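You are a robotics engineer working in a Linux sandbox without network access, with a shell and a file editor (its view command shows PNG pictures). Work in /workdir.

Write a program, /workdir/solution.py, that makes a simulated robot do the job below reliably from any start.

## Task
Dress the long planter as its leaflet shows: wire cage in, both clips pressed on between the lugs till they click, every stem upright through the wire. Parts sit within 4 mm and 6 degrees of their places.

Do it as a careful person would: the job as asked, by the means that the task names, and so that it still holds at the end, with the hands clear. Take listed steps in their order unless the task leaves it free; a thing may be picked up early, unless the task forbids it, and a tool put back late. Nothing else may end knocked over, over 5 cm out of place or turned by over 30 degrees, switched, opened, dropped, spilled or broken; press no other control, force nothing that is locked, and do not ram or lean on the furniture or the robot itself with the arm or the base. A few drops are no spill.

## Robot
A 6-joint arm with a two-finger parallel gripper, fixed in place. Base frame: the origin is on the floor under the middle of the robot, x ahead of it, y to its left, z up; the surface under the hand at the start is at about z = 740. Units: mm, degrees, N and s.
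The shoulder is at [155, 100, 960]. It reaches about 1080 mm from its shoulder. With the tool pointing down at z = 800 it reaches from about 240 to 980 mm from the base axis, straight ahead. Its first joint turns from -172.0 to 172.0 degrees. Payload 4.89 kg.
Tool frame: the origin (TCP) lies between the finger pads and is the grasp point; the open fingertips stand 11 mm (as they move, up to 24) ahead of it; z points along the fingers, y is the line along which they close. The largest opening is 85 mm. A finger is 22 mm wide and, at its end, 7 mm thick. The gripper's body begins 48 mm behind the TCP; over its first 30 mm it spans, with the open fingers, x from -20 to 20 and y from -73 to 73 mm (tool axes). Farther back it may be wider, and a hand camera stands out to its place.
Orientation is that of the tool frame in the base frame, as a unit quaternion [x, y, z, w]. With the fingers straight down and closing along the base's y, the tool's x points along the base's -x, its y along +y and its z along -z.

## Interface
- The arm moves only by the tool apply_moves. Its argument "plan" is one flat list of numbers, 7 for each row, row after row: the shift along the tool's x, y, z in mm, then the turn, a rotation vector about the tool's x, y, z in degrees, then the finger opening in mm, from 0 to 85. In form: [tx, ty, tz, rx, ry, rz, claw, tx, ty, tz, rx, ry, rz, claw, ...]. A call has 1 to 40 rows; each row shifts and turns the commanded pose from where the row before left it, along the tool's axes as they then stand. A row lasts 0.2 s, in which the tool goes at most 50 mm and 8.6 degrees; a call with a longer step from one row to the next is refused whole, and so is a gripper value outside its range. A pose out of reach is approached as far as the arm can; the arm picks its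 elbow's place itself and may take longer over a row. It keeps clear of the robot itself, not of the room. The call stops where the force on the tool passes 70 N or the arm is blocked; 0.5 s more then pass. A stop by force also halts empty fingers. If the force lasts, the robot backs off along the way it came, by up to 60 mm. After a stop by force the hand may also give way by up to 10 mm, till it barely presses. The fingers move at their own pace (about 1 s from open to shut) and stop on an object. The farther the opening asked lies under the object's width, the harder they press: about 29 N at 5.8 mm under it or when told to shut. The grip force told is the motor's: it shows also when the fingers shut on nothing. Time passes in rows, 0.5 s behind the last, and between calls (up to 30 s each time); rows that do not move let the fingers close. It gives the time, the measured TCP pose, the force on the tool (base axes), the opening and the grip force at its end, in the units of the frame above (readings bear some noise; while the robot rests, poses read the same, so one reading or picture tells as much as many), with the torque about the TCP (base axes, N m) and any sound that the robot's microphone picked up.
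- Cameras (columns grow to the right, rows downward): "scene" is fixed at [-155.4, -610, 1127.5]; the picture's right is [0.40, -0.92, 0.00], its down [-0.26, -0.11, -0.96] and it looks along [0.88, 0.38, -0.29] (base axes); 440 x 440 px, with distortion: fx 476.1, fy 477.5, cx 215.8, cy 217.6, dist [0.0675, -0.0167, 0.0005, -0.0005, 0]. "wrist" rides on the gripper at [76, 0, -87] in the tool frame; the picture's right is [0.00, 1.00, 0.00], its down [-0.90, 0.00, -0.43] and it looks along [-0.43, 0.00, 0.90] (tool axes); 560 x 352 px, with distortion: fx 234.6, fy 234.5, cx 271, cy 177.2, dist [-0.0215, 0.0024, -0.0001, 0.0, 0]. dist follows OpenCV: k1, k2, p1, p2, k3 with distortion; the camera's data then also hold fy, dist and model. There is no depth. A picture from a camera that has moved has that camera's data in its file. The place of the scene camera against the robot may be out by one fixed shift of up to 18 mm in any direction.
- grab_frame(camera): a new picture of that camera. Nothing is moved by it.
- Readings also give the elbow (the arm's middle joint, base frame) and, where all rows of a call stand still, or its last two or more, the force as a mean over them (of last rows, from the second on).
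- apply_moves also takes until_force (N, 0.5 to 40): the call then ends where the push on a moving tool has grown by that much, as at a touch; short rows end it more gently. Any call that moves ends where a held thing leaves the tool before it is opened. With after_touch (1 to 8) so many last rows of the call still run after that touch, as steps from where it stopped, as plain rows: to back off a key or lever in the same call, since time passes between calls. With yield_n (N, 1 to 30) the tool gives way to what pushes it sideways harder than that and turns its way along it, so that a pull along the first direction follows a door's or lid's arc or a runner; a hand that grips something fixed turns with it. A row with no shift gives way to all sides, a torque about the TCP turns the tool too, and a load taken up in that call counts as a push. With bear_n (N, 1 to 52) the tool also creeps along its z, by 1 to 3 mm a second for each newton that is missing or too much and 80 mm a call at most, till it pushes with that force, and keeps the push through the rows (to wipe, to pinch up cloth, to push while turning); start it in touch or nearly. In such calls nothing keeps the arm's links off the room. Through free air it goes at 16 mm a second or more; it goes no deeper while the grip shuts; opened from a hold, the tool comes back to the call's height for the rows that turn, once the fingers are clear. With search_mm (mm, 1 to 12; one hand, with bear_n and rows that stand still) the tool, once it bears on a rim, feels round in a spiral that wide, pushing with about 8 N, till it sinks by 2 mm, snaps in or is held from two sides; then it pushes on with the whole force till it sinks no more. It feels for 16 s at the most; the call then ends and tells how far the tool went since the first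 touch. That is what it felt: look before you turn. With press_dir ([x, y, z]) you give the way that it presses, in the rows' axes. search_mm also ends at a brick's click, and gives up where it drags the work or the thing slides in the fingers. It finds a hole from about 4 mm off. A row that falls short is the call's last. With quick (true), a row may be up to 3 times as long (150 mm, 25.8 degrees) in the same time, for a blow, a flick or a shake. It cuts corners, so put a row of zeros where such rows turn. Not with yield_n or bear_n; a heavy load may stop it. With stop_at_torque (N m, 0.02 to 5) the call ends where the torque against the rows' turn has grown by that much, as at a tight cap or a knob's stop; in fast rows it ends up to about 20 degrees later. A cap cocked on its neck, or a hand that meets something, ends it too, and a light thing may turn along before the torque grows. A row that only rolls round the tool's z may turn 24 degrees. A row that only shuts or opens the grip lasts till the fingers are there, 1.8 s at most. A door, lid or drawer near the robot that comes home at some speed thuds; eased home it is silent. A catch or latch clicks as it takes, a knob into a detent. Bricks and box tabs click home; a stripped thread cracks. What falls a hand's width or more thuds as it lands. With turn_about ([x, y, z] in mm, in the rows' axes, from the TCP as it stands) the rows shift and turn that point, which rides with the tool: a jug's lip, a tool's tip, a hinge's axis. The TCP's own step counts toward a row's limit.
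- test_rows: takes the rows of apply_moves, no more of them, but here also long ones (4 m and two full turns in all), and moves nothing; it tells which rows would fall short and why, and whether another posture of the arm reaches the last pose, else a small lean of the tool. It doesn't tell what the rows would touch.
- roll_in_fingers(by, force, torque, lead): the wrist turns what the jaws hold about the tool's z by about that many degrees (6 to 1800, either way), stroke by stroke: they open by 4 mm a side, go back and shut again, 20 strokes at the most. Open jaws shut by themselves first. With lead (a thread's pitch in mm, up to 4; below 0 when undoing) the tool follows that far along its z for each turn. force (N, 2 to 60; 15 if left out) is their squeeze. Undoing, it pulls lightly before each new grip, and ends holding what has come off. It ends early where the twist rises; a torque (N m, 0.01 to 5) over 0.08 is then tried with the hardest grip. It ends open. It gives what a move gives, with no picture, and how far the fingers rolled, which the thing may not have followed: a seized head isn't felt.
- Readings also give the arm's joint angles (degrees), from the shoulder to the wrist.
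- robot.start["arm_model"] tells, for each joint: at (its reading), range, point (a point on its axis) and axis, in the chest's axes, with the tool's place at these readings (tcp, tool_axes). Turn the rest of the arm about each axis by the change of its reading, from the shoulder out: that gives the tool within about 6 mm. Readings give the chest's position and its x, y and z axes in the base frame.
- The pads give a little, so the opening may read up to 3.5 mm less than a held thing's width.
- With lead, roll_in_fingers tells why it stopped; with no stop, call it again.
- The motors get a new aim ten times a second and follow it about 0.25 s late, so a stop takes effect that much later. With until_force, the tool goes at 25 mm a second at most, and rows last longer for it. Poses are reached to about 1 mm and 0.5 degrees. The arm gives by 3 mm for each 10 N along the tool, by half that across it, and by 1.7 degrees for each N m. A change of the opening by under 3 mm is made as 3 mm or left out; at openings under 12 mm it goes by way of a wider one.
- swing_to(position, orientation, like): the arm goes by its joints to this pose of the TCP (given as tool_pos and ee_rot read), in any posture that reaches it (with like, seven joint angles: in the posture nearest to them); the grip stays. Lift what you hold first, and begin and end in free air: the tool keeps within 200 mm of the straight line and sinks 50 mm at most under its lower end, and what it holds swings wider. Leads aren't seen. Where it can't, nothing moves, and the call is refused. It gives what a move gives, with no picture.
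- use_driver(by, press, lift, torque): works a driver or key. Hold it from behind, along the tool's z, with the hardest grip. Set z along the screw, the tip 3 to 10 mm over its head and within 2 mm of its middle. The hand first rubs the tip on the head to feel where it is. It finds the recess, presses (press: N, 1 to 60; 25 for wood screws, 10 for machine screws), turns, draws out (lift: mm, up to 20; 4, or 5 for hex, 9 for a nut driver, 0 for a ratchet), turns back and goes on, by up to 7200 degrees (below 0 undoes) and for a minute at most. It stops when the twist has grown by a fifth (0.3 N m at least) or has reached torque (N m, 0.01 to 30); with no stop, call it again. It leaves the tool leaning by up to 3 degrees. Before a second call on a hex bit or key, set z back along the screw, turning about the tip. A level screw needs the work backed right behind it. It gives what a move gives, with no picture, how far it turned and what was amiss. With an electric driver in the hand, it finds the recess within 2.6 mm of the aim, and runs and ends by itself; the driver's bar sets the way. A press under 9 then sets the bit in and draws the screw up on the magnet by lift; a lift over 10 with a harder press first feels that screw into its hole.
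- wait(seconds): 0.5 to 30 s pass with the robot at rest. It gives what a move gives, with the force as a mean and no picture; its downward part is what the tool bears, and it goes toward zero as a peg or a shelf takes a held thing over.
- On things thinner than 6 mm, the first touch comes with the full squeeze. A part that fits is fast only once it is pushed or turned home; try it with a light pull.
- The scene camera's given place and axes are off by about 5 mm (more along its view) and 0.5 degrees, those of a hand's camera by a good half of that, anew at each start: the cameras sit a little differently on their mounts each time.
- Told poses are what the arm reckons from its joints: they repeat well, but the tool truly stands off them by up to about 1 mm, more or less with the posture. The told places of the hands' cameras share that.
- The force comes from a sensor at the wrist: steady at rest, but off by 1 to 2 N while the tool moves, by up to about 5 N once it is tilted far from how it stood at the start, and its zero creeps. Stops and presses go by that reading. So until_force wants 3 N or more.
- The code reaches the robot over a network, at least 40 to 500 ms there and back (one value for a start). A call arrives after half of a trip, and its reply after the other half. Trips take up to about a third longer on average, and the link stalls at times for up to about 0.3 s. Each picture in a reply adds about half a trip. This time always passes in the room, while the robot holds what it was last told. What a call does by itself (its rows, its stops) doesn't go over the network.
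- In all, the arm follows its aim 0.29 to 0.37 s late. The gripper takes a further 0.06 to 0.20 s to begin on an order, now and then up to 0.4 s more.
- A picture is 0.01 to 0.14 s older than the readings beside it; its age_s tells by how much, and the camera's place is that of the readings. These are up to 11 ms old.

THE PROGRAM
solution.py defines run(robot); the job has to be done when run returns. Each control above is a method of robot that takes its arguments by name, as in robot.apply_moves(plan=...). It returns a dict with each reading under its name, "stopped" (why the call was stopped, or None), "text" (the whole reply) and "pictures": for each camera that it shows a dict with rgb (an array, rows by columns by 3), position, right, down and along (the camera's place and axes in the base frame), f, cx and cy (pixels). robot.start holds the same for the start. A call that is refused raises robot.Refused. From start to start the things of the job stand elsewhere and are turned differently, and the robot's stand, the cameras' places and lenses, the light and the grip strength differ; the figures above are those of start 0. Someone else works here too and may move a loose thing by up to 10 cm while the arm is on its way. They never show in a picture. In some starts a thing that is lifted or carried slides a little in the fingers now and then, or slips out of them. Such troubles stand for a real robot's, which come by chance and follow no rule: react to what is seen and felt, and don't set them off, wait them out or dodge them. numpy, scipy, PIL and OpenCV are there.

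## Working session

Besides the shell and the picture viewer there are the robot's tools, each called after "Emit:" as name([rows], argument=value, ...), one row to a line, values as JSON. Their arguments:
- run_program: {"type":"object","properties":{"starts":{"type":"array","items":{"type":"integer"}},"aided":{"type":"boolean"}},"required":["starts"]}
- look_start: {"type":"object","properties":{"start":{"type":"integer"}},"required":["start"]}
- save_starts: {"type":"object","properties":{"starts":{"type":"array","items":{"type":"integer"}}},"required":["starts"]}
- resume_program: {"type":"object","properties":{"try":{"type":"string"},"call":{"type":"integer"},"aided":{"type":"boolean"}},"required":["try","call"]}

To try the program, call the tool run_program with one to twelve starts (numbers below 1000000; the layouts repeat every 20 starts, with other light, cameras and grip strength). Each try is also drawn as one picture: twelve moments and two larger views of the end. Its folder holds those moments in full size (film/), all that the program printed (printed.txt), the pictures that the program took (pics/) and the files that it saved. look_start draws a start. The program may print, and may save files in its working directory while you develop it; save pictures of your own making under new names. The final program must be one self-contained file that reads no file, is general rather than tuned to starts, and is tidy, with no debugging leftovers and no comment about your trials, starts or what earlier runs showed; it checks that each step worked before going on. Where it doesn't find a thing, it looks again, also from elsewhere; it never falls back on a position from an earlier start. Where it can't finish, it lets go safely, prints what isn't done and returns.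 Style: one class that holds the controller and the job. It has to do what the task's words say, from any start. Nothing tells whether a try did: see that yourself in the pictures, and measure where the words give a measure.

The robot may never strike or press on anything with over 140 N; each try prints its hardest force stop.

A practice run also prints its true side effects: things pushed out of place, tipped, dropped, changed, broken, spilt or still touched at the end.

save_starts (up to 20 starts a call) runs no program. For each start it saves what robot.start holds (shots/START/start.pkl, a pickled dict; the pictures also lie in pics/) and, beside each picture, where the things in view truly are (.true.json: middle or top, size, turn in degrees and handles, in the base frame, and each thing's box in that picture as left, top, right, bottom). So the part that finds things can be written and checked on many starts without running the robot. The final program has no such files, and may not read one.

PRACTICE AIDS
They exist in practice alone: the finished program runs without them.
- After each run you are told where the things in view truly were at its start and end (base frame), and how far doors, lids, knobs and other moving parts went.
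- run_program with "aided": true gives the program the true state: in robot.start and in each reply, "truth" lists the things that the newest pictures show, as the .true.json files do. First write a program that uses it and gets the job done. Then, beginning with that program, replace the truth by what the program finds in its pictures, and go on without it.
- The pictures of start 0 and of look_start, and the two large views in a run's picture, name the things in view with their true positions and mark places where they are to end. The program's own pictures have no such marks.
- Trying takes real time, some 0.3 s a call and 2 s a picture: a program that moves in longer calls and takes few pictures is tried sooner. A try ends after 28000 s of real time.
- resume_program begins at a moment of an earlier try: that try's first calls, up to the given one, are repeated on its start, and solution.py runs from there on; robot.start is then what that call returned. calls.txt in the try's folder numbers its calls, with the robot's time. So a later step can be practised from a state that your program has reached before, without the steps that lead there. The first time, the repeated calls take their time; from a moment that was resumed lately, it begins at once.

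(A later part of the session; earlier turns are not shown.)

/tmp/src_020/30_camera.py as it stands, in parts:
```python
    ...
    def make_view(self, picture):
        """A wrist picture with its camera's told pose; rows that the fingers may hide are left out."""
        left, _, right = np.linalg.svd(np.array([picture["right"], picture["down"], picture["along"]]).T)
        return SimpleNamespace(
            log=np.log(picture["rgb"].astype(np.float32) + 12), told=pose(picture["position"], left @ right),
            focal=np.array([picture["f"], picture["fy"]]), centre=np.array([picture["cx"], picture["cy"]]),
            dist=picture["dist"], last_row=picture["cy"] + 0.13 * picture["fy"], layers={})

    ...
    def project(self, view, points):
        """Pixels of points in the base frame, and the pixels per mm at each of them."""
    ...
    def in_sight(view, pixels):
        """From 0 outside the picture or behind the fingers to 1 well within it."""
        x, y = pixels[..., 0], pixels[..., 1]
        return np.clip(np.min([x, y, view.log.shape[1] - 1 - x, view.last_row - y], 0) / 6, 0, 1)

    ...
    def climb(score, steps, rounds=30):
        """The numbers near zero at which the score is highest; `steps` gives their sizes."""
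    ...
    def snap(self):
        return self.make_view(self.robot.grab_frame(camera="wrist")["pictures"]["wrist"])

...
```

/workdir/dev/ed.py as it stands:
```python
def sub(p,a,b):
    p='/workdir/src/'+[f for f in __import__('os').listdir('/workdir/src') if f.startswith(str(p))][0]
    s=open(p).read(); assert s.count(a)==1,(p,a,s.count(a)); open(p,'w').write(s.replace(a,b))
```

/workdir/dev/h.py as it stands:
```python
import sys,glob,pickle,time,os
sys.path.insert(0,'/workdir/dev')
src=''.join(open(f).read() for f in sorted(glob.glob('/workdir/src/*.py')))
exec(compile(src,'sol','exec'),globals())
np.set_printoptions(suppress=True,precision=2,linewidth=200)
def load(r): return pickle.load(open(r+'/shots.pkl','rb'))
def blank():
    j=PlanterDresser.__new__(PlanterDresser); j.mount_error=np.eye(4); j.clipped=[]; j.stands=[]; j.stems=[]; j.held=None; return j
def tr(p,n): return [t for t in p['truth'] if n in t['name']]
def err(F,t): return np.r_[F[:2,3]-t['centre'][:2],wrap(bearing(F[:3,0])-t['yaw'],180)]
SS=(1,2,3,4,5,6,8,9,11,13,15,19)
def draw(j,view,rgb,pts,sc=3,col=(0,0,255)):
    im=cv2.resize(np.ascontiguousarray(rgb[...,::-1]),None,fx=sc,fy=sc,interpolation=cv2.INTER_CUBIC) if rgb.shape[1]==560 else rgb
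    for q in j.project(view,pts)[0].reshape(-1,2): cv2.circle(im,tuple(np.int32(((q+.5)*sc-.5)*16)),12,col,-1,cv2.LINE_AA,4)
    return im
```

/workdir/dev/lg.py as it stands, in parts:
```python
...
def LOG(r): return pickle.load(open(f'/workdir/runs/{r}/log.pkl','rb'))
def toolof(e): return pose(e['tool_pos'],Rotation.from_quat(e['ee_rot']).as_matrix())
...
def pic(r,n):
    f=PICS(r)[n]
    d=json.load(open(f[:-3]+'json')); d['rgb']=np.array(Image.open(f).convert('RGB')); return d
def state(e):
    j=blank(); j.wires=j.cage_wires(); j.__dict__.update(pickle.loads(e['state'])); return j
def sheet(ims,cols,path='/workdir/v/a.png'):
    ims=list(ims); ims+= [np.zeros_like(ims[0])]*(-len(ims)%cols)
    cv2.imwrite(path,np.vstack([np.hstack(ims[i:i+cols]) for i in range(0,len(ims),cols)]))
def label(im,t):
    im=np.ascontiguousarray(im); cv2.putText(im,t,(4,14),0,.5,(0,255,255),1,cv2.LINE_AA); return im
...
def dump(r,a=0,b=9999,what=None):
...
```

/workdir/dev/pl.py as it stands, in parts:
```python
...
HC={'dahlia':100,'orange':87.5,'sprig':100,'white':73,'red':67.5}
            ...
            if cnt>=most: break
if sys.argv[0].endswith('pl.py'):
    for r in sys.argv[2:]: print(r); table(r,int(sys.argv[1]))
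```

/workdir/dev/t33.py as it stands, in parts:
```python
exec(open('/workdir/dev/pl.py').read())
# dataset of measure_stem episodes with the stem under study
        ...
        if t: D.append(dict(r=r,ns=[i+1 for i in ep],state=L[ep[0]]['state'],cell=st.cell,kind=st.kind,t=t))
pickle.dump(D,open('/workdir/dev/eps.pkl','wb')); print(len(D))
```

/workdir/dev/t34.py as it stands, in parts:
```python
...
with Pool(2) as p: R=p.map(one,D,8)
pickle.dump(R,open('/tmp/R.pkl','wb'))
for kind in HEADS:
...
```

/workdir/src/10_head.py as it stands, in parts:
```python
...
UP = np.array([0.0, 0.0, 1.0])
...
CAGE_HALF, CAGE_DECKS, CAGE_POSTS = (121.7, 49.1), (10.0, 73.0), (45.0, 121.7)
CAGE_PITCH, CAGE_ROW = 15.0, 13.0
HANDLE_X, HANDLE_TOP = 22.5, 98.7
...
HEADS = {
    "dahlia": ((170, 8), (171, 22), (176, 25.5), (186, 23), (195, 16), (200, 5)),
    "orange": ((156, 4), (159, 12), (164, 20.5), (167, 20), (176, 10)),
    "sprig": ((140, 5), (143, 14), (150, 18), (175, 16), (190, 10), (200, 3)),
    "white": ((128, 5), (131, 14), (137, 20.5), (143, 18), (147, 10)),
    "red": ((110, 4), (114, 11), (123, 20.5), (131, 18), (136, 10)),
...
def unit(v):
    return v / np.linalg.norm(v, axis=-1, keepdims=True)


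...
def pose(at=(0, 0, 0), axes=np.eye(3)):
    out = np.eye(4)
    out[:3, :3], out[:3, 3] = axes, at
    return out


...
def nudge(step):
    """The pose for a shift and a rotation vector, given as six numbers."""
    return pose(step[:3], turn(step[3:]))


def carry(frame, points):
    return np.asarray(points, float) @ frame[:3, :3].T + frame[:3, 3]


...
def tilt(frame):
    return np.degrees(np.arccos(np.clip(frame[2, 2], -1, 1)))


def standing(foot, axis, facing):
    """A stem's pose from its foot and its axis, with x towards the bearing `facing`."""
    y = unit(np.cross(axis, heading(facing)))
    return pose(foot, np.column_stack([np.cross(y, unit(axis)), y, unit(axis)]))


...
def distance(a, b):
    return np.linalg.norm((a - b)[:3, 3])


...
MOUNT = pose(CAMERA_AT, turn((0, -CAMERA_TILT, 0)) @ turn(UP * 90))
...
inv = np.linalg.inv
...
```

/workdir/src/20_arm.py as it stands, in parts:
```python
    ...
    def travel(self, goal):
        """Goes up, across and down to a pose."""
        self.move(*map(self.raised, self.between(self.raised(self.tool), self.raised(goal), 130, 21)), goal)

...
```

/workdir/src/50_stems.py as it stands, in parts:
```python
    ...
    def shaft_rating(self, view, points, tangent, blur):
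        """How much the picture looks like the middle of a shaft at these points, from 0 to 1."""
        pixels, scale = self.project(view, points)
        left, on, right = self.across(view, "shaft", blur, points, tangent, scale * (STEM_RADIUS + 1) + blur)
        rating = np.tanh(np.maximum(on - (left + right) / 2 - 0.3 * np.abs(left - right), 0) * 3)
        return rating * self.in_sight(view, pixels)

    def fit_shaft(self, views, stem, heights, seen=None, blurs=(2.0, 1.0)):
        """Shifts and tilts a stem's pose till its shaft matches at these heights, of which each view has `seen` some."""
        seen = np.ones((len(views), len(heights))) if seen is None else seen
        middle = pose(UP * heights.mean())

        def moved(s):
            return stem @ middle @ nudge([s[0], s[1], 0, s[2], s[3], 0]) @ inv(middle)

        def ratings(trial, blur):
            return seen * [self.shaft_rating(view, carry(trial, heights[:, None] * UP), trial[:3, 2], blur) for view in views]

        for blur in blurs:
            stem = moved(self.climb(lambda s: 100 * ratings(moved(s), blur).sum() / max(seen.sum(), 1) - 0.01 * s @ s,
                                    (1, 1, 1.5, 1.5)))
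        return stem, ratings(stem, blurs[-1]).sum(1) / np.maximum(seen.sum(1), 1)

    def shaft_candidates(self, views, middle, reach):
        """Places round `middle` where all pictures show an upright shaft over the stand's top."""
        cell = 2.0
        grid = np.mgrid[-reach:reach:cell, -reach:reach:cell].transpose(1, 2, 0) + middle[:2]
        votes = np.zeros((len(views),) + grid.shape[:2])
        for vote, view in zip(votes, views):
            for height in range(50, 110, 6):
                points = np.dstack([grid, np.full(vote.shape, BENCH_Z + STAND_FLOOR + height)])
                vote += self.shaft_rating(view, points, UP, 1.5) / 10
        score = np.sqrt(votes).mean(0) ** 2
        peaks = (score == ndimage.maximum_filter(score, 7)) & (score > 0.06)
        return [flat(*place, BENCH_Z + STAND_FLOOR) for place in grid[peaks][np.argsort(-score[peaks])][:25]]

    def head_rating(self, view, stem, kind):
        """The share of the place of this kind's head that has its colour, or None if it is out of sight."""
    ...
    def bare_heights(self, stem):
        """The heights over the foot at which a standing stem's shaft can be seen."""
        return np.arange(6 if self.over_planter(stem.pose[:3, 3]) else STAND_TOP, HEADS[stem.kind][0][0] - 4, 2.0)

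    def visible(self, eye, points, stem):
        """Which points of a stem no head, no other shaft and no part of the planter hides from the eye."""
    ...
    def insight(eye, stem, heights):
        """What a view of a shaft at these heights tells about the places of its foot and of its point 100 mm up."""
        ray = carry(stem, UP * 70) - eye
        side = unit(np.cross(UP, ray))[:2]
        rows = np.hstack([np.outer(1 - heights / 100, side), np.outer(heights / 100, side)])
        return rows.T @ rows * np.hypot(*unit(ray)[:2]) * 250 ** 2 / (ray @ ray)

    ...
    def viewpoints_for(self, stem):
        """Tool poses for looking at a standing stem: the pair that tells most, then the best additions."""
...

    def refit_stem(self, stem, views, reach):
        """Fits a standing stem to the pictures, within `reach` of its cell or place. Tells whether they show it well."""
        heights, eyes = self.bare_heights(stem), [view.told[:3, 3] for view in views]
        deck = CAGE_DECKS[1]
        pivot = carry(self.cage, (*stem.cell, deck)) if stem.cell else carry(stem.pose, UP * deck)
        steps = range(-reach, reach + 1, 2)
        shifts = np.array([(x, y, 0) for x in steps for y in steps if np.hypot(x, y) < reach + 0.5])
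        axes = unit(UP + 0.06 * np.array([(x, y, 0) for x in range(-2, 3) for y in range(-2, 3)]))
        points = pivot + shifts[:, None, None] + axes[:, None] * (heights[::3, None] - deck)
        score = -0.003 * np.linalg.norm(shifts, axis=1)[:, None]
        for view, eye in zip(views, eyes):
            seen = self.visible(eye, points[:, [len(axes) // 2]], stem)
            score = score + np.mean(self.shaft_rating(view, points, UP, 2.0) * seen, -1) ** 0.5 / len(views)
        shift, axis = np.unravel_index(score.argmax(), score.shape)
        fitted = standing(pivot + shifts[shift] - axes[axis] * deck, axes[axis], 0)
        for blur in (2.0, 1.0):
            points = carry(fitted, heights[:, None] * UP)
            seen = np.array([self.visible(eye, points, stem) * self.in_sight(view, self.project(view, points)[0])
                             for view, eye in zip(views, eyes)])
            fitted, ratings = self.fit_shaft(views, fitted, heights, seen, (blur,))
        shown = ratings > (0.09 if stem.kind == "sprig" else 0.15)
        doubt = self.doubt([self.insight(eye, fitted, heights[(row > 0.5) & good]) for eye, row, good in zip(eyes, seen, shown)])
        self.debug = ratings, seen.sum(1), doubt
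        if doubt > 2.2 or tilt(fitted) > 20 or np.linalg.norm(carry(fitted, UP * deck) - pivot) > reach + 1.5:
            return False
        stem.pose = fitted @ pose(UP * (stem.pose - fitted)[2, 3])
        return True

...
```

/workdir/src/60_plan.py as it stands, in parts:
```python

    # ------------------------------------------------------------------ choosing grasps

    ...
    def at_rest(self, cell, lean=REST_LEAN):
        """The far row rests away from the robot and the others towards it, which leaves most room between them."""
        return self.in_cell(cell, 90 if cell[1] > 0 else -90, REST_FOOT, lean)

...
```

View /workdir/v/a.png

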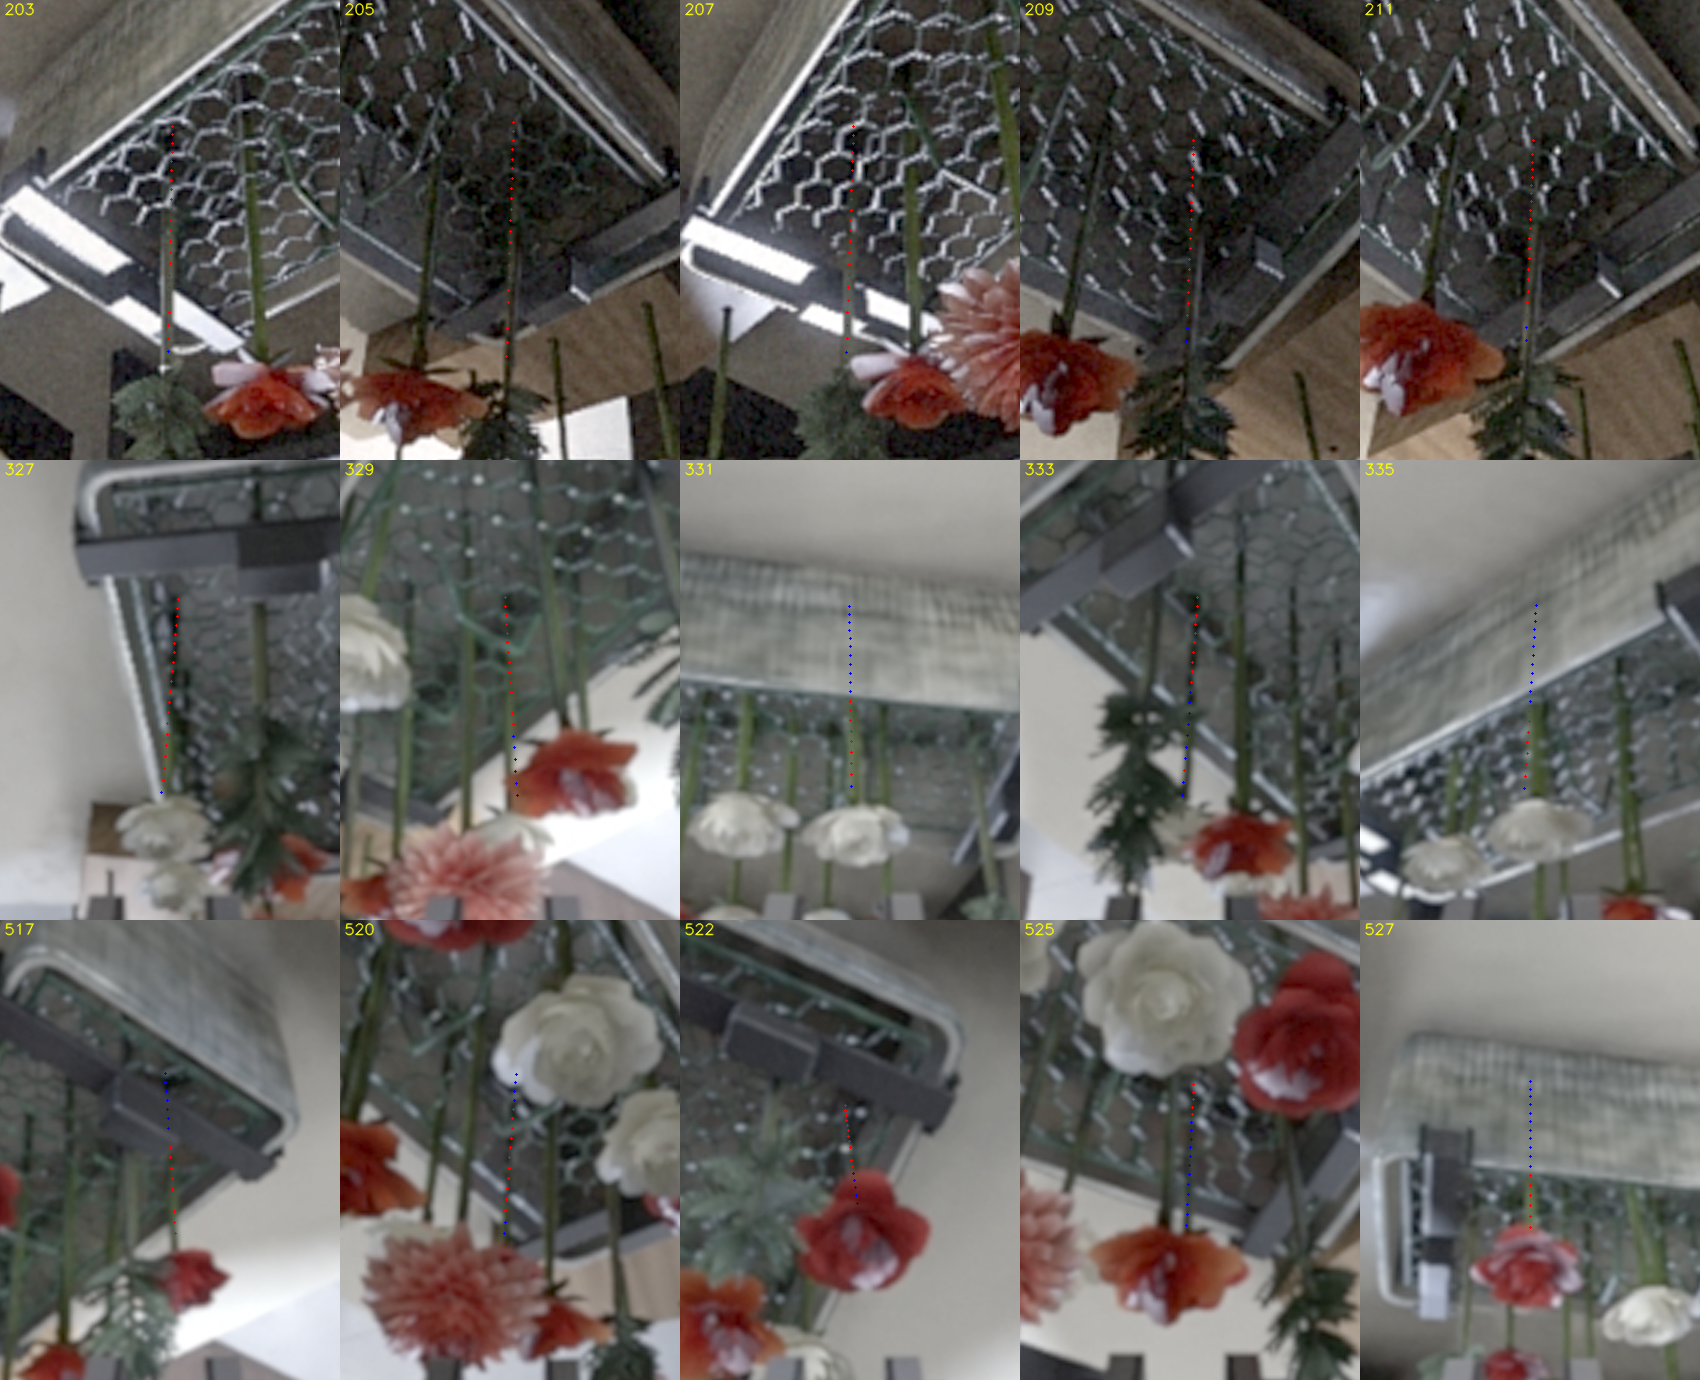

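```bash
cd /workdir && python3 - <<'EOF'
exec(open('/workdir/dev/pl.py').read().replace("sys.argv[0].endswith('pl.py')","False"))
D=pickle.load(open('dev/eps.pkl','rb')); R=pickle.load(open('/tmp/R.pkl','rb'))
for kind in HEADS:
  for far in (0,1):
    S=[(d,r[-1]) for d,r in zip(D,R) if d['kind']==kind and r[-1][0] and (d['cell'][1]>0)==far]
    if not S: continue
    F=np.array([r[1] for d,r in S]); C=np.array([carry(inv(state(d).cage),d['t']['centre'])[:2]-d['cell'] for d,r in S])
    dk=F+(C-np.array([r[3] for d,r in S])-F)*73/HC[kind]
    print(kind,far,len(S),'foot',F.mean(0),F.std(0),'|f|>3: %d >4: %d'%((np.hypot(*F.T)>3).sum(),(np.hypot(*F.T)>4).sum()),'deck r %.1f sd %.1f'%(np.hypot(*dk.T).mean(),np.hypot(*dk.T).std()),'deck',dk.mean(0),dk.std(0),'tilts',np.bincount([d['t']['tilt'] for d,r in S]))
EOF
```

```text
dahlia 0 23 foot [ 0.28 -0.59] [0.94 1.43] |f|>3: 1 >4: 1 deck r 4.8 sd 0.3 deck [-0.22 -4.34] [0.62 2.02] tilts [ 0  0  2 12  6  2  0  0  1]
orange 0 54 foot [-0.01 -0.25] [1.59 1.71] |f|>3: 11 >4: 3 deck r 4.7 sd 0.4 deck [ 0.23 -4.48] [1.21 0.78] tilts [ 0  0  9 19 11 12  2  0  1]
sprig 0 41 foot [-0.04 -0.66] [1.33 1.55] |f|>3: 7 >4: 0 deck r 5.1 sd 0.7 deck [ 0.02 -4.83] [1.03 1.49] tilts [ 0  0  1 14 18  8]
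white 0 40 foot [ 0.2  -1.15] [0.7  1.53] |f|>3: 7 >4: 2 deck r 4.8 sd 0.6 deck [-0.45 -3.96] [0.96 2.62] tilts [ 0  0  5 17 14  2  2]
white 1 49 foot [-0.71  1.21] [1.74 1.37] |f|>3: 12 >4: 6 deck r 4.6 sd 0.5 deck [0.6  4.02] [1.78 1.21] tilts [ 0  0  5 24  7  5  6  2]
red 0 34 foot [ 0.04 -1.34] [1.2 1.1] |f|>3: 6 >4: 0 deck r 5.1 sd 0.6 deck [ 0.57 -4.93] [1.16 0.79] tilts [ 0  0  5 20  7  2]
red 1 49 foot [-0.33  1.78] [1.73 1.39] |f|>3: 21 >4: 6 deck r 4.4 sd 0.5 deck [0.49 3.63] [1.57 1.91] tilts [ 0  1  6 23  8  4  4  3]
```

```bash
cd /workdir && cat > /tmp/e.py <<'EOF'
exec(open('/workdir/dev/ed.py').read())
s=open('/workdir/src/50_stems.py').read()
a=s.index('    def fit_shaft'); b=s.index('    def shaft_candidates')
s=s[:a]+'''    def fit_shaft(self, views, stem, heights, seen=None, blurs=(2.0, 1.0), oddity=lambda foot, axis: 0.0):
        """Shifts and tilts a stem's pose till its shaft matches at these heights, of which each view has `seen` some."""
        seen = np.ones((len(views), len(heights))) if seen is None else seen
        middle = pose(UP * heights.mean())

        def moved(s):
            return stem @ middle @ nudge([s[0], s[1], 0, s[2], s[3], 0]) @ inv(middle)

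        def ratings(trial, blur):
            return seen * [self.shaft_rating(view, carry(trial, heights[:, None] * UP), trial[:3, 2], blur) for view in views]

        def score(trial, blur):
            return ratings(trial, blur).sum() - oddity(trial[:3, 3], trial[:3, 2])

        for blur in blurs:
            stem = moved(self.climb(lambda s: score(moved(s), blur) - 0.01 * s @ s, (1, 1, 1.5, 1.5)))
        return stem, ratings(stem, blurs[-1]).sum(1) / np.maximum(seen.sum(1), 1)

'''+s[b:]
a=s.index('    def refit_stem'); b=s.index('    # ------------------------------------------------------------------ choosing grasps')
s=s[:a]+'''    def oddity(self, cell, feet, axes):
        """How unlikely a stem that was set into this cell is to stand so: through the wire, or far from its rest."""
        if not cell:
            return 0.0
        rest = np.linalg.norm((feet - self.at_rest(cell)[:3, 3])[..., :2], axis=-1)
        deck = np.linalg.norm((feet + axes * CAGE_DECKS[1] - carry(self.cage, (*cell, 0)))[..., :2], axis=-1)
        return K1 * np.log1p((rest / K2) ** 2) + K3 * np.minimum(np.maximum(deck - CELL_PLAY, 0) ** 2, K4)

    def fit_standing(self, stem, views, reach):
        """The likeliest pose of a standing stem within `reach` of its cell or place, and how well the pictures show it."""
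        heights, eyes = self.bare_heights(stem), [view.told[:3, 3] for view in views]
        deck, oddity = CAGE_DECKS[1], functools.partial(self.oddity, stem.cell)
        pivot = carry(self.cage, (*stem.cell, deck)) if stem.cell else carry(stem.pose, UP * deck)
        steps = range(-reach, reach + 1, 2)
        pivots = pivot + np.array([[(x, y, 0)] for x in steps for y in steps if np.hypot(x, y) < reach + 0.5])
        axes = unit(UP + 0.045 * np.array([(x, y, 0) for x in range(-4, 5) for y in range(-4, 5) if np.hypot(x, y) < 4.5]))
        points = pivots[:, None] + axes[:, None] * (heights[::3, None] - deck)
        score = -oddity(pivots - axes * deck, axes) - 0.1 * np.linalg.norm(pivots - pivot, axis=-1)
        for view, eye in zip(views, eyes):
            seen = self.visible(eye, points[:, [len(axes) // 2]], stem)
            score = score + 3 * np.sum(self.shaft_rating(view, points, UP, 2.0) * seen, -1)
        place, axis = np.unravel_index(score.argmax(), score.shape)
        fitted = standing(pivots[place, 0] - axes[axis] * deck, axes[axis], 0)
        for blur in (2.0, 1.0):
            points = carry(fitted, heights[:, None] * UP)
            seen = np.array([self.visible(eye, points, stem) * self.in_sight(view, self.project(view, points)[0])
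                             for view, eye in zip(views, eyes)])
            fitted, ratings = self.fit_shaft(views, fitted, heights, seen, (blur,), oddity)
        shown = ratings > (0.09 if stem.kind == "sprig" else 0.15)
        doubt = self.doubt([self.insight(eye, fitted, heights[(row > 0.5) & good]) for eye, row, good in zip(eyes, seen, shown)])
        self.debug = ratings, seen.sum(1), doubt  # debug
        clear = doubt < 2.2 and tilt(fitted) < 20 and np.linalg.norm(carry(fitted, UP * deck) - pivot) < reach + 1.5
        return SimpleNamespace(pose=fitted @ pose(UP * (stem.pose - fitted)[2, 3]), score=ratings @ seen.sum(1), clear=clear)

    def measure_stem(self, stem, content=lambda: True):
        """Looks at a standing stem from side after side, till it shows well and the result is `content`.

        Updates its pose and those of its neighbours. Gives the views, or None if it is not there.
        A planted stem whose shaft is too dim is known by its head.
        """
        views = []
        for tool in self.viewpoints_for(stem):
            self.travel(tool)
            views.append(self.snap())
            if len(views) > 1:
                fit = self.fit_standing(stem, views, 6 if stem.cell else 14)
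                if fit.clear or stem.cell:
                    stem.pose = fit.pose
                if fit.clear and (content() or len(views) > 3):
                    break
        if not fit.clear:
            wide = self.fit_standing(stem, views, 24)
            if wide.clear and wide.score > 1.5 * fit.score:
                stem.pose = wide.pose
            elif not stem.cell or max(self.head_rating(view, stem.pose, stem.kind) or 0 for view in views) < 0.4:
                return None
        for other in self.stems:
            if 0 < distance(other.pose, stem.pose) < 80:
                fit = self.fit_standing(other, views, 6 if other.cell else 14)
                other.pose = fit.pose if fit.clear else other.pose
        return views

'''+s[b:]
open('/workdir/src/50_stems.py','w').write(s)
sub(10,'CAGE_PITCH, CAGE_ROW = 15.0, 13.0','CAGE_PITCH, CAGE_ROW, CELL_PLAY = 15.0, 13.0, 5.2\nK1, K2, K3, K4 = 1.0, 2.0, 1.0, 6.0')
EOF
python3 /tmp/e.py; cat > dev/t34.py <<'EOF'
exec(open('/workdir/dev/pl.py').read())
from multiprocessing import Pool
D=pickle.load(open('/workdir/dev/eps.pkl','rb'))
for a in sys.argv[1:]:
    if a!='v': exec(a)
def one(d):
    j=state(d); st=[s for s in j.stems if s.cell==d['cell']][0]; V=[j.make_view(pic(d['r'],n)) for n in d['ns']]
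    f=j.fit_standing(st,V,6); dbg=j.debug; P=inv(j.cage)@f.pose; w=None
    if not f.clear:
        w=j.fit_standing(st,V,24); w=(w.clear,round(w.score/f.score,2),round(max(j.head_rating(v,f.pose,st.kind) or 0 for v in V),2))
    return (f.clear,P[:2,3]-st.cell,tilt(P),carry(inv(j.cage),d['t']['centre'])[:2]-carry(P,UP*HC[st.kind])[:2],dbg,w)
with Pool(2) as p: R=p.map(one,D,8)
pickle.dump(R,open('/tmp/R.pkl','wb'))
for kind in HEADS:
    S=[(d,r) for d,r in zip(D,R) if d['kind']==kind]
    e=np.array([r[2]-d['t']['tilt'] for d,r in S]); c=np.array([r[3] for d,r in S])
    print(kind,len(S),'clear',sum(r[0] for d,r in S),'tilt err %.2f sd %.2f'%(e.mean(),e.std()),'>1.5:',(abs(e)>1.5).sum(),'centre',c.mean(0),c.std(0),'f>3.4:',sum(np.hypot(*r[1])>3.4 for d,r in S))
if 'v' in sys.argv:
  for d,r in zip(D,R):
    if not r[0] or abs(r[2]-d['t']['tilt'])>1.6 or (np.linalg.norm(r[1])>3.9) or d['t']['tilt']>=6: print(d['r'],d['ns'][0],len(d['ns']),d['kind'][0],'%g,%g'%d['cell'],'true',d['t']['tilt'],r[0],r[1],'%.1f'%r[2],r[3],r[4][0],r[5] or '')
EOF
python3 dev/t34.py K1=0; python3 dev/t34.py K1=1 v;  python3 dev/t34.py K1=2
```

```text
Traceback (most recent call last):
  File "/tmp/e.py", line 23, in <module>
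    a=s.index('    def refit_stem'); b=s.index('    # ------------------------------------------------------------------ choosing grasps')
                                       ~~~~~~~^^^^^^^^^^^^^^^^^^^^^^^^^^^^^^^^^^^^^^^^^^^^^^^^^^^^^^^^^^^^^^^^^^^^^^^^^^^^^^^^^^^^^^^^^^^^
ValueError: substring not found
multiprocessing.pool.RemoteTraceback: 
"""
Traceback (most recent call last):
  File "/workdir/dev/t34.py", line 8, in one
    f=j.fit_standing(st,V,6); dbg=j.debug; P=inv(j.cage)@f.pose; w=None
      ^^^^^^^^^^^^^^
AttributeError: 'PlanterDresser' object has no attribute 'fit_standing'
"""

The above exception was the direct cause of the following exception:

Traceback (most recent call last):
  File "/workdir/dev/t34.py", line 12, in <module>
    with Pool(2) as p: R=p.map(one,D,8)
                         ~~~~~^^^^^^^^^
AttributeError: 'PlanterDresser' object has no attribute 'fit_standing'
multiprocessing.pool.RemoteTraceback: 
"""
Traceback (most recent call last):
  File "/workdir/dev/t34.py", line 8, in one
    f=j.fit_standing(st,V,6); dbg=j.debug; P=inv(j.cage)@f.pose; w=None
      ^^^^^^^^^^^^^^
AttributeError: 'PlanterDresser' object has no attribute 'fit_standing'
"""

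The above exception was the direct cause of the following exception:

Traceback (most recent call last):
  File "/workdir/dev/t34.py", line 12, in <module>
    with Pool(2) as p: R=p.map(one,D,8)
                         ~~~~~^^^^^^^^^
AttributeError: 'PlanterDresser' object has no attribute 'fit_standing'
multiprocessing.pool.RemoteTraceback: 
"""
Traceback (most recent call last):
  File "/workdir/dev/t34.py", line 8, in one
    f=j.fit_standing(st,V,6); dbg=j.debug; P=inv(j.cage)@f.pose; w=None
      ^^^^^^^^^^^^^^
AttributeError: 'PlanterDresser' object has no attribute 'fit_standing'
"""

The above exception was the direct cause of the following exception:

Traceback (most recent call last):
  File "/workdir/dev/t34.py", line 12, in <module>
    with Pool(2) as p: R=p.map(one,D,8)
                         ~~~~~^^^^^^^^^
AttributeError: 'PlanterDresser' object has no attribute 'fit_standing'
```

```bash
cd /workdir && sed -i "s/b=s.index('    # -* choosing grasps')/b=len(s)/" /tmp/e.py && python3 /tmp/e.py && (python3 dev/t34.py K1=0; python3 dev/t34.py K1=1 v;  python3 dev/t34.py K1=2) 2>&1 | tail -70
```

```text
dahlia 23 clear 23 tilt err 0.22 sd 0.28 >1.5: 0 centre [0.08 0.09] [0.78 0.52] f>3.4: 1
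orange 54 clear 53 tilt err 0.34 sd 1.96 >1.5: 1 centre [0.06 0.06] [1.1  0.88] f>3.4: 5
sprig 45 clear 41 tilt err 0.39 sd 1.63 >1.5: 5 centre [-0.37  1.35] [1.88 1.67] f>3.4: 7
white 92 clear 88 tilt err 0.06 sd 0.95 >1.5: 3 centre [0.09 0.15] [0.85 0.76] f>3.4: 11
red 85 clear 79 tilt err 0.08 sd 2.17 >1.5: 10 centre [0.02 0.1 ] [0.69 0.81] f>3.4: 20
dahlia 23 clear 23 tilt err 0.15 sd 0.27 >1.5: 0 centre [0.09 0.08] [0.77 0.51] f>3.4: 1
orange 54 clear 54 tilt err 0.01 sd 0.34 >1.5: 0 centre [0.09 0.1 ] [1.01 0.83] f>3.4: 4
sprig 45 clear 42 tilt err -0.29 sd 0.51 >1.5: 1 centre [-0.24  1.41] [1.62 1.62] f>3.4: 1
white 92 clear 90 tilt err -0.09 sd 0.82 >1.5: 1 centre [0.07 0.14] [0.83 0.72] f>3.4: 9
red 85 clear 83 tilt err -0.39 sd 0.61 >1.5: 8 centre [-0.03  0.18] [0.65 0.79] f>3.4: 8
022_start22 616 2 r 67.5,39 true 4 True [-0.41  1.15] 2.3 [-0.21  1.2 ] [0.32 0.43] 
022_start22 675 2 r -67.5,39 true 3 False [1.1  1.21] 2.9 [-0.73  1.19] [0.46 0.43] (np.False_, np.float64(1.0), np.float64(0.47))
022_start23 203 5 s 90,0 true 3 False [-2.49 -0.58] 2.9 [ 0.5  -0.69] [0.12 0.07 0.08 0.05 0.09] (np.False_, np.float64(1.0), np.float64(1.0))
022_start23 222 5 s 90,0 true 7 False [ 0.45 -0.48] 4.6 [ 0.58 -0.04] [0.12 0.06 0.08 0.04 0.05] (np.False_, np.float64(1.0), np.float64(1.0))
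022_start23 651 5 w 22.5,-39 true 4 False [  4.82 -15.88] 10.4 [ 0.97 -0.66] [0.28 0.02 0.07 0.08 0.38] (np.False_, np.float64(1.0), np.float64(0.8))
022_start26 327 5 w -22.5,-39 true 2 False [ 0.49 -2.4 ] 1.5 [-0.45 -0.91] [0.12 0.19 0.42 0.08 0.  ] (np.False_, np.float64(1.0), np.float64(0.8))
022_start26 517 5 r 67.5,-39 true 3 False [ 0.39 -1.65] 2.9 [-0.32 -0.46] [0.25 0.08 0.01 0.08 0.36] (np.False_, np.float64(1.0), np.float64(0.82))
022_start28 487 4 r 67.5,39 true 7 True [-1.75  4.11] 6.8 [0.88 1.93] [0.16 0.46 0.48 0.17] 
022_start28 512 2 r 67.5,-39 true 5 True [ 0.   -1.29] 3.4 [1.1 1.5] [0.31 0.26] 
022_start28 578 2 r -67.5,39 true 5 True [-0.2   0.16] 3.1 [-0.97  1.06] [0.29 0.45] 
022_start30 470 2 r 67.5,39 true 4 True [-0.33  1.39] 2.2 [-0.36  0.96] [0.35 0.34] 
022_start31 141 4 o 45,0 true 8 True [-3.5   4.24] 7.9 [0.48 1.19] [0.43 0.36 0.45 0.45] 
022_start31 653 5 s 90,0 true 4 False [ 0.03 -1.14] 3.4 [2.42 1.94] [0.1  0.11 0.11 0.1  0.1 ] (np.False_, np.float64(1.0), 0)
020_start4 310 5 w 22.5,-39 true 6 True [ 0.1  -4.36] 6.8 [-0.06  0.52] [0.29 0.38 0.22 0.26 0.03] 
020_start4 322 5 w 22.5,-39 true 6 True [ 0.44 -3.99] 6.7 [-0.15  0.77] [0.4  0.4  0.29 0.33 0.39] 
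020_start4 383 5 r -67.5,39 true 6 True [-3.71  2.9 ] 6.3 [0.64 0.28] [0.15 0.43 0.35 0.24 0.42] 
020_start4 393 5 r -67.5,39 true 6 True [-3.87  2.45] 5.9 [ 0.58 -0.24] [0.45 0.18 0.44 0.37 0.37] 
020_start4 420 5 r -67.5,39 true 7 True [-2.39  3.5 ] 6.9 [ 0.26 -0.69] [0.44 0.34 0.35 0.37 0.28] 
020_start4 430 5 r -67.5,39 true 7 True [-3.18  3.07] 6.6 [ 0.15 -1.08] [0.31 0.42 0.21 0.35 0.38] 
020_start4 457 5 r -67.5,39 true 6 True [-3.11  2.3 ] 5.6 [ 0.61 -0.58] [0.45 0.33 0.4  0.42 0.24] 
020_start4 467 5 r -67.5,39 true 6 True [-3.73  2.02] 5.9 [ 0.57 -0.74] [0.44 0.34 0.41 0.33 0.31] 
020_start4 590 5 d 0,0 true 8 True [ 0.89 -5.5 ] 8.4 [ 0.09 -0.16] [0.44 0.44 0.46 0.38 0.46] 
020_start15 281 5 w -22.5,39 true 6 True [-2.75  1.61] 5.4 [ 1.65 -0.55] [0.39 0.61 0.45 0.54 0.48] 
020_start15 291 2 w -22.5,39 true 6 True [-1.88  0.58] 4.7 [1.62 0.16] [0.55 0.43] 
020_start8 217 5 o 45,0 true 6 True [0.6  3.21] 6.0 [1.27 0.16] [0.39 0.34 0.36 0.32 0.36] 
020_start8 227 5 o 45,0 true 6 True [1.83 3.36] 6.2 [0.96 0.07] [0.35 0.29 0.3  0.36 0.3 ] 
020_start8 427 5 w 22.5,39 true 6 True [-3.69  3.27] 5.8 [ 0.95 -0.17] [0.3  0.35 0.35 0.33 0.29] 
020_start8 437 5 w 22.5,39 true 6 True [-3.9   2.84] 6.1 [ 1.02 -0.17] [0.36 0.28 0.39 0.36 0.26] 
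020_start8 464 5 w 22.5,39 true 6 True [-4.35  3.44] 6.2 [0.83 0.13] [0.31 0.36 0.33 0.33 0.42] 
020_start8 474 5 w 22.5,39 true 6 True [-3.99  2.89] 6.2 [0.66 0.  ] [0.29 0.32 0.42 0.34 0.23] 
020_start8 510 5 w 22.5,39 true 7 True [-4.96  4.68] 7.3 [ 1.19 -0.61] [0.27 0.33 0.44 0.4  0.31] 
020_start8 520 5 w 22.5,39 true 7 True [-4.64  3.81] 7.2 [ 1.25 -0.68] [0.33 0.31 0.42 0.35 0.27] 
dahlia 23 clear 23 tilt err 0.10 sd 0.27 >1.5: 0 centre [0.09 0.08] [0.76 0.51] f>3.4: 1
orange 54 clear 54 tilt err -0.05 sd 0.33 >1.5: 0 centre [0.1  0.11] [1.   0.83] f>3.4: 3
sprig 45 clear 42 tilt err -0.41 sd 0.51 >1.5: 1 centre [-0.25  1.4 ] [1.62 1.61] f>3.4: 1
white 92 clear 90 tilt err -0.18 sd 0.81 >1.5: 3 centre [0.06 0.16] [0.83 0.75] f>3.4: 9
red 85 clear 83 tilt err -0.42 sd 0.65 >1.5: 8 centre [-0.04  0.18] [0.65 0.8 ] f>3.4: 7
```

```bash
cd /workdir && cat > /tmp/e.py <<'EOF'
exec(open('/workdir/dev/ed.py').read())
s=open('/workdir/src/50_stems.py').read()
a=s.index('    def oddity'); b=s.index('    def fit_standing')
s=s[:a]+'''    def oddity(self, cell, feet, axes):
        """How unlikely a stem that was set into this cell is to stand so: far from its rest, or through other cells."""
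        if not cell:
            return 0.0
        odd = 0.7 * np.log1p(np.sum((feet - self.at_rest(cell)[:3, 3])[..., :2] ** 2, -1) / 4)
        for deck in CAGE_DECKS:
            off = np.linalg.norm((feet + axes * deck - carry(self.cage, (*cell, 0)))[..., :2], axis=-1)
            odd = odd + np.clip(off - CELL_PLAY, 0, 2.5) ** 2
        return odd

'''+s[b:]
open('/workdir/src/50_stems.py','w').write(s)
sub(10,'\nK1, K2, K3, K4 = 1.0, 2.0, 1.0, 6.0','')
EOF
python3 /tmp/e.py && python3 dev/t34.py v 2>&1 | grep -v "^020_start[48]"; for s in 22 28; do echo; tail -n +14 runs/022_start$s/out.txt | cut -c1-190 | grep -n -B1 -A1 -E "False|reset|:"; done
```

```text
dahlia 23 clear 23 tilt err 0.17 sd 0.27 >1.5: 0 centre [0.08 0.08] [0.77 0.52] f>3.4: 1
orange 54 clear 54 tilt err 0.03 sd 0.35 >1.5: 0 centre [0.09 0.09] [1.01 0.83] f>3.4: 4
sprig 45 clear 42 tilt err -0.25 sd 0.52 >1.5: 1 centre [-0.24  1.42] [1.61 1.62] f>3.4: 1
white 92 clear 90 tilt err -0.07 sd 0.83 >1.5: 1 centre [0.07 0.15] [0.84 0.72] f>3.4: 9
red 85 clear 84 tilt err -0.38 sd 0.60 >1.5: 6 centre [-0.03  0.18] [0.65 0.79] f>3.4: 10
022_start21 407 2 r 67.5,-39 true 4 True [-0.15 -1.47] 2.3 [ 0.41 -0.58] [0.19 0.27] 
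022_start22 616 2 r 67.5,39 true 4 True [-0.45  1.15] 2.3 [-0.21  1.14] [0.31 0.43] 
022_start23 203 5 s 90,0 true 3 False [-2.71 -0.45] 2.9 [ 0.52 -0.67] [0.12 0.07 0.08 0.05 0.09] (np.False_, np.float64(1.0), np.float64(1.0))
022_start23 222 5 s 90,0 true 7 False [ 0.55 -0.3 ] 4.8 [ 0.59 -0.03] [0.12 0.06 0.08 0.04 0.05] (np.False_, np.float64(1.0), np.float64(1.0))
022_start23 651 5 w 22.5,-39 true 4 False [  4.91 -15.97] 10.4 [ 0.94 -0.65] [0.28 0.02 0.07 0.08 0.38] (np.False_, np.float64(1.0), np.float64(0.8))
022_start26 327 5 w -22.5,-39 true 2 False [ 0.57 -2.48] 1.5 [-0.44 -0.88] [0.12 0.19 0.42 0.08 0.  ] (np.False_, np.float64(1.0), np.float64(0.8))
022_start26 517 5 r 67.5,-39 true 3 False [ 0.5  -1.82] 2.8 [-0.34 -0.44] [0.25 0.08 0.01 0.08 0.36] (np.False_, np.float64(1.0), np.float64(0.82))
022_start28 487 4 r 67.5,39 true 7 True [-1.78  4.27] 6.9 [0.88 1.91] [0.16 0.46 0.48 0.14] 
022_start28 512 2 r 67.5,-39 true 5 True [ 0.  -1.3] 3.3 [1.1 1.5] [0.31 0.26] 
022_start28 578 2 r -67.5,39 true 5 True [-0.13 -0.  ] 3.2 [-0.84  0.97] [0.29 0.45] 
022_start30 470 2 r 67.5,39 true 4 True [-0.41  1.51] 2.2 [-0.35  0.93] [0.35 0.34] 
022_start31 141 4 o 45,0 true 8 True [-3.54  4.3 ] 8.0 [0.5  1.18] [0.43 0.36 0.45 0.45] 
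022_start31 653 5 s 90,0 true 4 False [ 0.04 -1.12] 3.5 [2.4  1.99] [0.1  0.11 0.11 0.1  0.1 ] (np.False_, np.float64(1.0), 0)
020_start15 281 5 w -22.5,39 true 6 True [-2.78  1.63] 5.4 [ 1.65 -0.59] [0.38 0.61 0.45 0.54 0.48] 
020_start15 291 2 w -22.5,39 true 6 True [-1.95  0.55] 4.8 [1.63 0.19] [0.55 0.43] 

7-stems doosrrwwrrwws
8:the sprig stem at -90, 0: no sprig stem is to be found
9-stems doosrwwrrrwws
10:the sprig stem at -90, 0: no sprig stem is to be found
11-stems doosrwrwrrwws
12:the sprig stem at -90, 0: no sprig stem is to be found
13-stems doosrwwrrrwws
14:the sprig stem at -90, 0: no sprig stem is to be found
15-w 45 room 16 gauge 1.5 [ 2.5 -0.2] 0.2 [0.41 0.6 0.64] room 11 0/0 [ 0.4 -0.1  0. ] [0.30 0.6 0.64] => w 2 [-0.9  0.7] 2.8 86 True

3-d 45 room 21 gauge 1.3 [ 0.2 -1.2] -0.5 [0.43 0.4 0.61] room 18 0/0 [ 0.8 -0.7  0.4] [0.31 0.2 0.68] => d 2 [ 0.9 -0.6] 3.6 -110 True
4:o 45 room 20 gauge 1.3 [ 0.2 -0.5] -0.4 [0.41 1.0 0.56] room 14 0/4 [-0.4  0.5  0.6] [0.28 0.4 0.58] => o 3 [-3.4 -0.5] 4.3 -53 False
5:reset True 14 o 45 room 14 [0.1 0.5 0.8] [0.31 0.3 0.65] => o 2 [-0.8  1.1] 4.6 -89 True
6-o 45 room 10 gauge 1.2 [ 1.5 -0.5] -0.3 [0.40 1.0 0.72] room 6 120/8 [-0.   0.3  0.2] [0.30 0.2 0.68] => o 2 [ 0.3 -1.8] 2.6 -106 True
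--
19-[0.20 0.2 0.50] => o 3 [ 0.7 -1.8] 2.8 -104 True
20:[0.21 0.5 0.54] => s 3 [-0.1 -4.3] 1.8 -79 False
21:reset True 9 s 45 room 9 [ 1.3 -0.1  0.9] [0.22 0.9 0.56] => s 2 [-1.5  1.9] 5.1 -71 True
22-[0.22 0.7 0.51] => s 2 [0.4 1.1] 5.0 -92 True
--
26-[0.26 0.5 0.71] => w 2 [-0.6  1.4] 5.2 -81 True
27:[0.19 0.2 0.50] => r 4 [-1.7  4.7] 7.3 -56 False
28:reset True 6 r 55 room 8 [0.3 0.5 1.1] [0.19 0.3 0.52] => r 2 [0.2 2.9] 0.8 71 True
29-[0.16 0.4 0.47] => r 2 [ 1.5 -1. ] 4.5 103 True
```

```bash
cd /workdir && cat > /tmp/e.py <<'EOF'
exec(open('/workdir/dev/ed.py').read())
sub(50,'''                if fit.clear or stem.cell:
                    stem.pose = fit.pose
                if fit.clear and (content() or len(views) > 3):
                    break
''','''                if fit.clear:
                    stem.pose = fit.pose
                    if content() or len(views) > 3:
                        break
''')
EOF
python3 /tmp/e.py; cat > dev/t36.py <<'EOF'
exec(open('/workdir/dev/lg.py').read())
# episodes of measuring waiting stems
def eps(r):
    L=LOG(r); out=[]; cur=[]
    for i,e in enumerate(L):
        if e['where'].startswith('snap<measure_stem<next_stem'): cur.append(i)
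        elif 'measure_stem<next_stem' not in e['where'] and cur: out.append(cur); cur=[]
    return out
def which(j,tools):
    def d(st):
        p=carry(st.pose,UP*j.bare_heights(st).mean()); return sum(np.linalg.norm((lambda c:c[:2]/c[2])(carry(inv(T@MOUNT),p))-(0,-.2)) for T in tools)
    return min([s for s in j.stems if not s.cell],key=d)
if __name__=='__main__' and sys.argv[0].endswith('t36.py'):
    ims=[]
    for r in sys.argv[1:]:
        L=LOG(r); E=eps(r); print(r,[len(e) for e in E])
        for ep in [e for e in E if len(e)>3][:2]:
            j=state(L[ep[0]]); st=which(j,[toolof(L[i-1]) for i in ep]); V=[j.make_view(pic(r,i+1)) for i in ep]
            t=min(tr(L[ep[0]],st.kind),key=lambda t:np.linalg.norm(t['centre']-carry(st.pose,UP*100)))
            for k in range(2,len(V)+1):
                f=j.fit_standing(st,V[:k],14); print(ep[0]+1,st.kind,k,f.clear,carry(f.pose,UP*100)-t['centre'],'%.1f'%tilt(f.pose),t['tilt'],*j.debug)
            o=[]
            for i,v in zip(ep,V):
                sc=3; im=cv2.resize(np.ascontiguousarray(pic(r,i+1)['rgb'][...,::-1]),None,fx=sc,fy=sc,interpolation=cv2.INTER_CUBIC)
                pts=carry(f.pose,j.bare_heights(st)[::4,None]*UP); q=(j.project(v,pts)[0]+.5)*sc-.5
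                for a in q: cv2.circle(im,tuple(np.int32(a)),1,(0,0,255),-1)
                c=np.int32(q.mean(0)); x,y=np.clip(c-(150,200),0,None); im=im[y:y+400,x:x+300]; o.append(label(np.pad(im,((0,400-im.shape[0]),(0,300-im.shape[1]),(0,0))),str(i+1)))
            ims+=o+[o[0]*0]*(5-len(o))
    if ims: sheet(ims,5)
EOF
python3 dev/t36.py 022_start22 022_start20 022_start21 022_start24 022_start26 022_start27 022_start28 022_start30
```

```text
022_start22 [2, 2, 2, 5, 5, 10, 10, 10, 7, 2, 2, 2, 2, 2, 2, 2, 5, 2]
167 sprig 2 False [-16.36  10.05  -1.58] 10.7 3 [0.31 0.  ] [45. 21.] 44.728245411322575
167 sprig 3 False [-2.62  2.27  0.04] 2.4 3 [0.31 0.14 0.25] [42. 40. 13.] 1.1123900712235242
167 sprig 4 False [-13.9    2.77  -0.51] 6.4 3 [0.   0.   0.   0.24] [41. 43. 16. 30.] 44.73068124756743
167 sprig 5 False [-2.32  2.2   0.04] 2.4 3 [0.31 0.26 0.25 0.29 0.3 ] [38. 17. 45. 23. 45.] 0.8918220225201295
197 sprig 2 False [-19.5   14.83  -3.16] 14.7 3 [0.33 0.  ] [45. 38.] 44.728224287445315
197 sprig 3 False [-19.72  15.02  -3.15] 14.7 3 [0.33 0.   0.  ] [45. 39. 45.] 44.72822438759819
197 sprig 4 False [-3.29  2.02  0.  ] 1.4 3 [0.31 0.28 0.33 0.31] [45. 45. 41. 45.] 0.7714598758399248
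197 sprig 5 False [-3.25  2.73 -0.  ] 1.4 3 [0.28 0.27 0.33 0.29 0.33] [45. 45. 45. 43. 16.] 0.7606803875298624
022_start20 [2, 2, 2, 2, 2, 2, 2, 2, 2, 2, 2, 2, 2]
022_start21 [2, 2, 2, 2, 5, 5, 2, 2, 2, 2, 2, 2, 2, 2]
189 sprig 2 False [-14.93  38.54  -1.65] 10.5 3 [0. 0.] [15. 23.] 63.245553203367585
189 sprig 3 False [-14.44  38.01  -1.36] 9.5 3 [0. 0. 0.] [15. 23. 45.] 63.245553203367585
189 sprig 4 False [-13.92  38.43  -1.16] 8.8 3 [0. 0. 0. 0.] [15. 23. 45. 45.] 63.245553203367585
189 sprig 5 False [-11.5   30.25  -1.59] 10.3 3 [0. 0. 0. 0. 0.] [15. 45. 45. 42. 18.] 63.245553203367585
211 sprig 2 False [-1.13 20.85 -2.41] 12.9 3 [0.33 0.  ] [45. 26.] 44.7281410605538
211 sprig 3 False [-0.61  0.93 -0.07] 2.8 3 [0.3  0.22 0.32] [38. 45. 36.] 1.1077577316067861
211 sprig 4 False [-0.55  0.87 -0.07] 2.9 3 [0.3  0.22 0.32 0.09] [38. 45. 36. 45.] 1.107389393089825
211 sprig 5 False [-0.55  0.87 -0.07] 2.9 3 [0.3  0.22 0.32 0.09 0.  ] [38. 45. 36. 45. 13.] 1.107389393293857
022_start24 [2, 2, 2, 2, 3, 2, 2, 2, 2, 2, 2, 2, 2]
022_start26 [2, 3, 2, 4, 2, 4, 2, 2, 2, 2, 2, 2, 2]
173 sprig 2 False [-1.26  2.14 -0.01] 2.8 3 [0.27 0.05] [43. 43.] 44.728765884516946
173 sprig 3 False [-1.07  2.07 -0.02] 3.0 3 [0.27 0.05 0.05] [43. 43. 43.] 44.72876765164847
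173 sprig 4 True [-1.24  2.17 -0.01] 2.8 3 [0.27 0.05 0.05 0.25] [43. 43. 43. 43.] 1.3331991833728565
231 white 2 False [-1.29 -0.98 25.92] 3.6 3 [0.48 0.  ] [37. 37.] 44.73160720521669
231 white 3 False [ 0.42 -1.01 26.01] 2.7 3 [0.48 0.   0.48] [37. 37. 37.] 5.17259861799867
231 white 4 True [ 0.46 -1.   26.  ] 2.8 3 [0.48 0.   0.48 0.18] [37. 37. 37. 37.] 1.1709822060112287
022_start27 [2, 2, 2, 2, 2, 2, 2, 2, 2, 2, 2, 2, 2]
022_start28 [2, 2, 2, 2, 2, 2, 2, 2, 2, 2, 2, 2, 2]
022_start30 [2, 2, 2, 2, 2, 2, 4, 2, 2, 2, 2, 2, 2]
237 white 2 False [-0.4  -0.17 26.  ] 2.4 3 [0.55 0.14] [37. 37.] 44.7316080231168
237 white 3 False [-0.76 -0.32 26.  ] 2.4 3 [0.55 0.14 0.55] [37. 37. 37.] 5.098968980421856
237 white 4 True [-1.03 -0.29 26.  ] 2.5 3 [0.55 0.13 0.56 0.5 ] [37. 37. 37. 37.] 1.170067432734979
```

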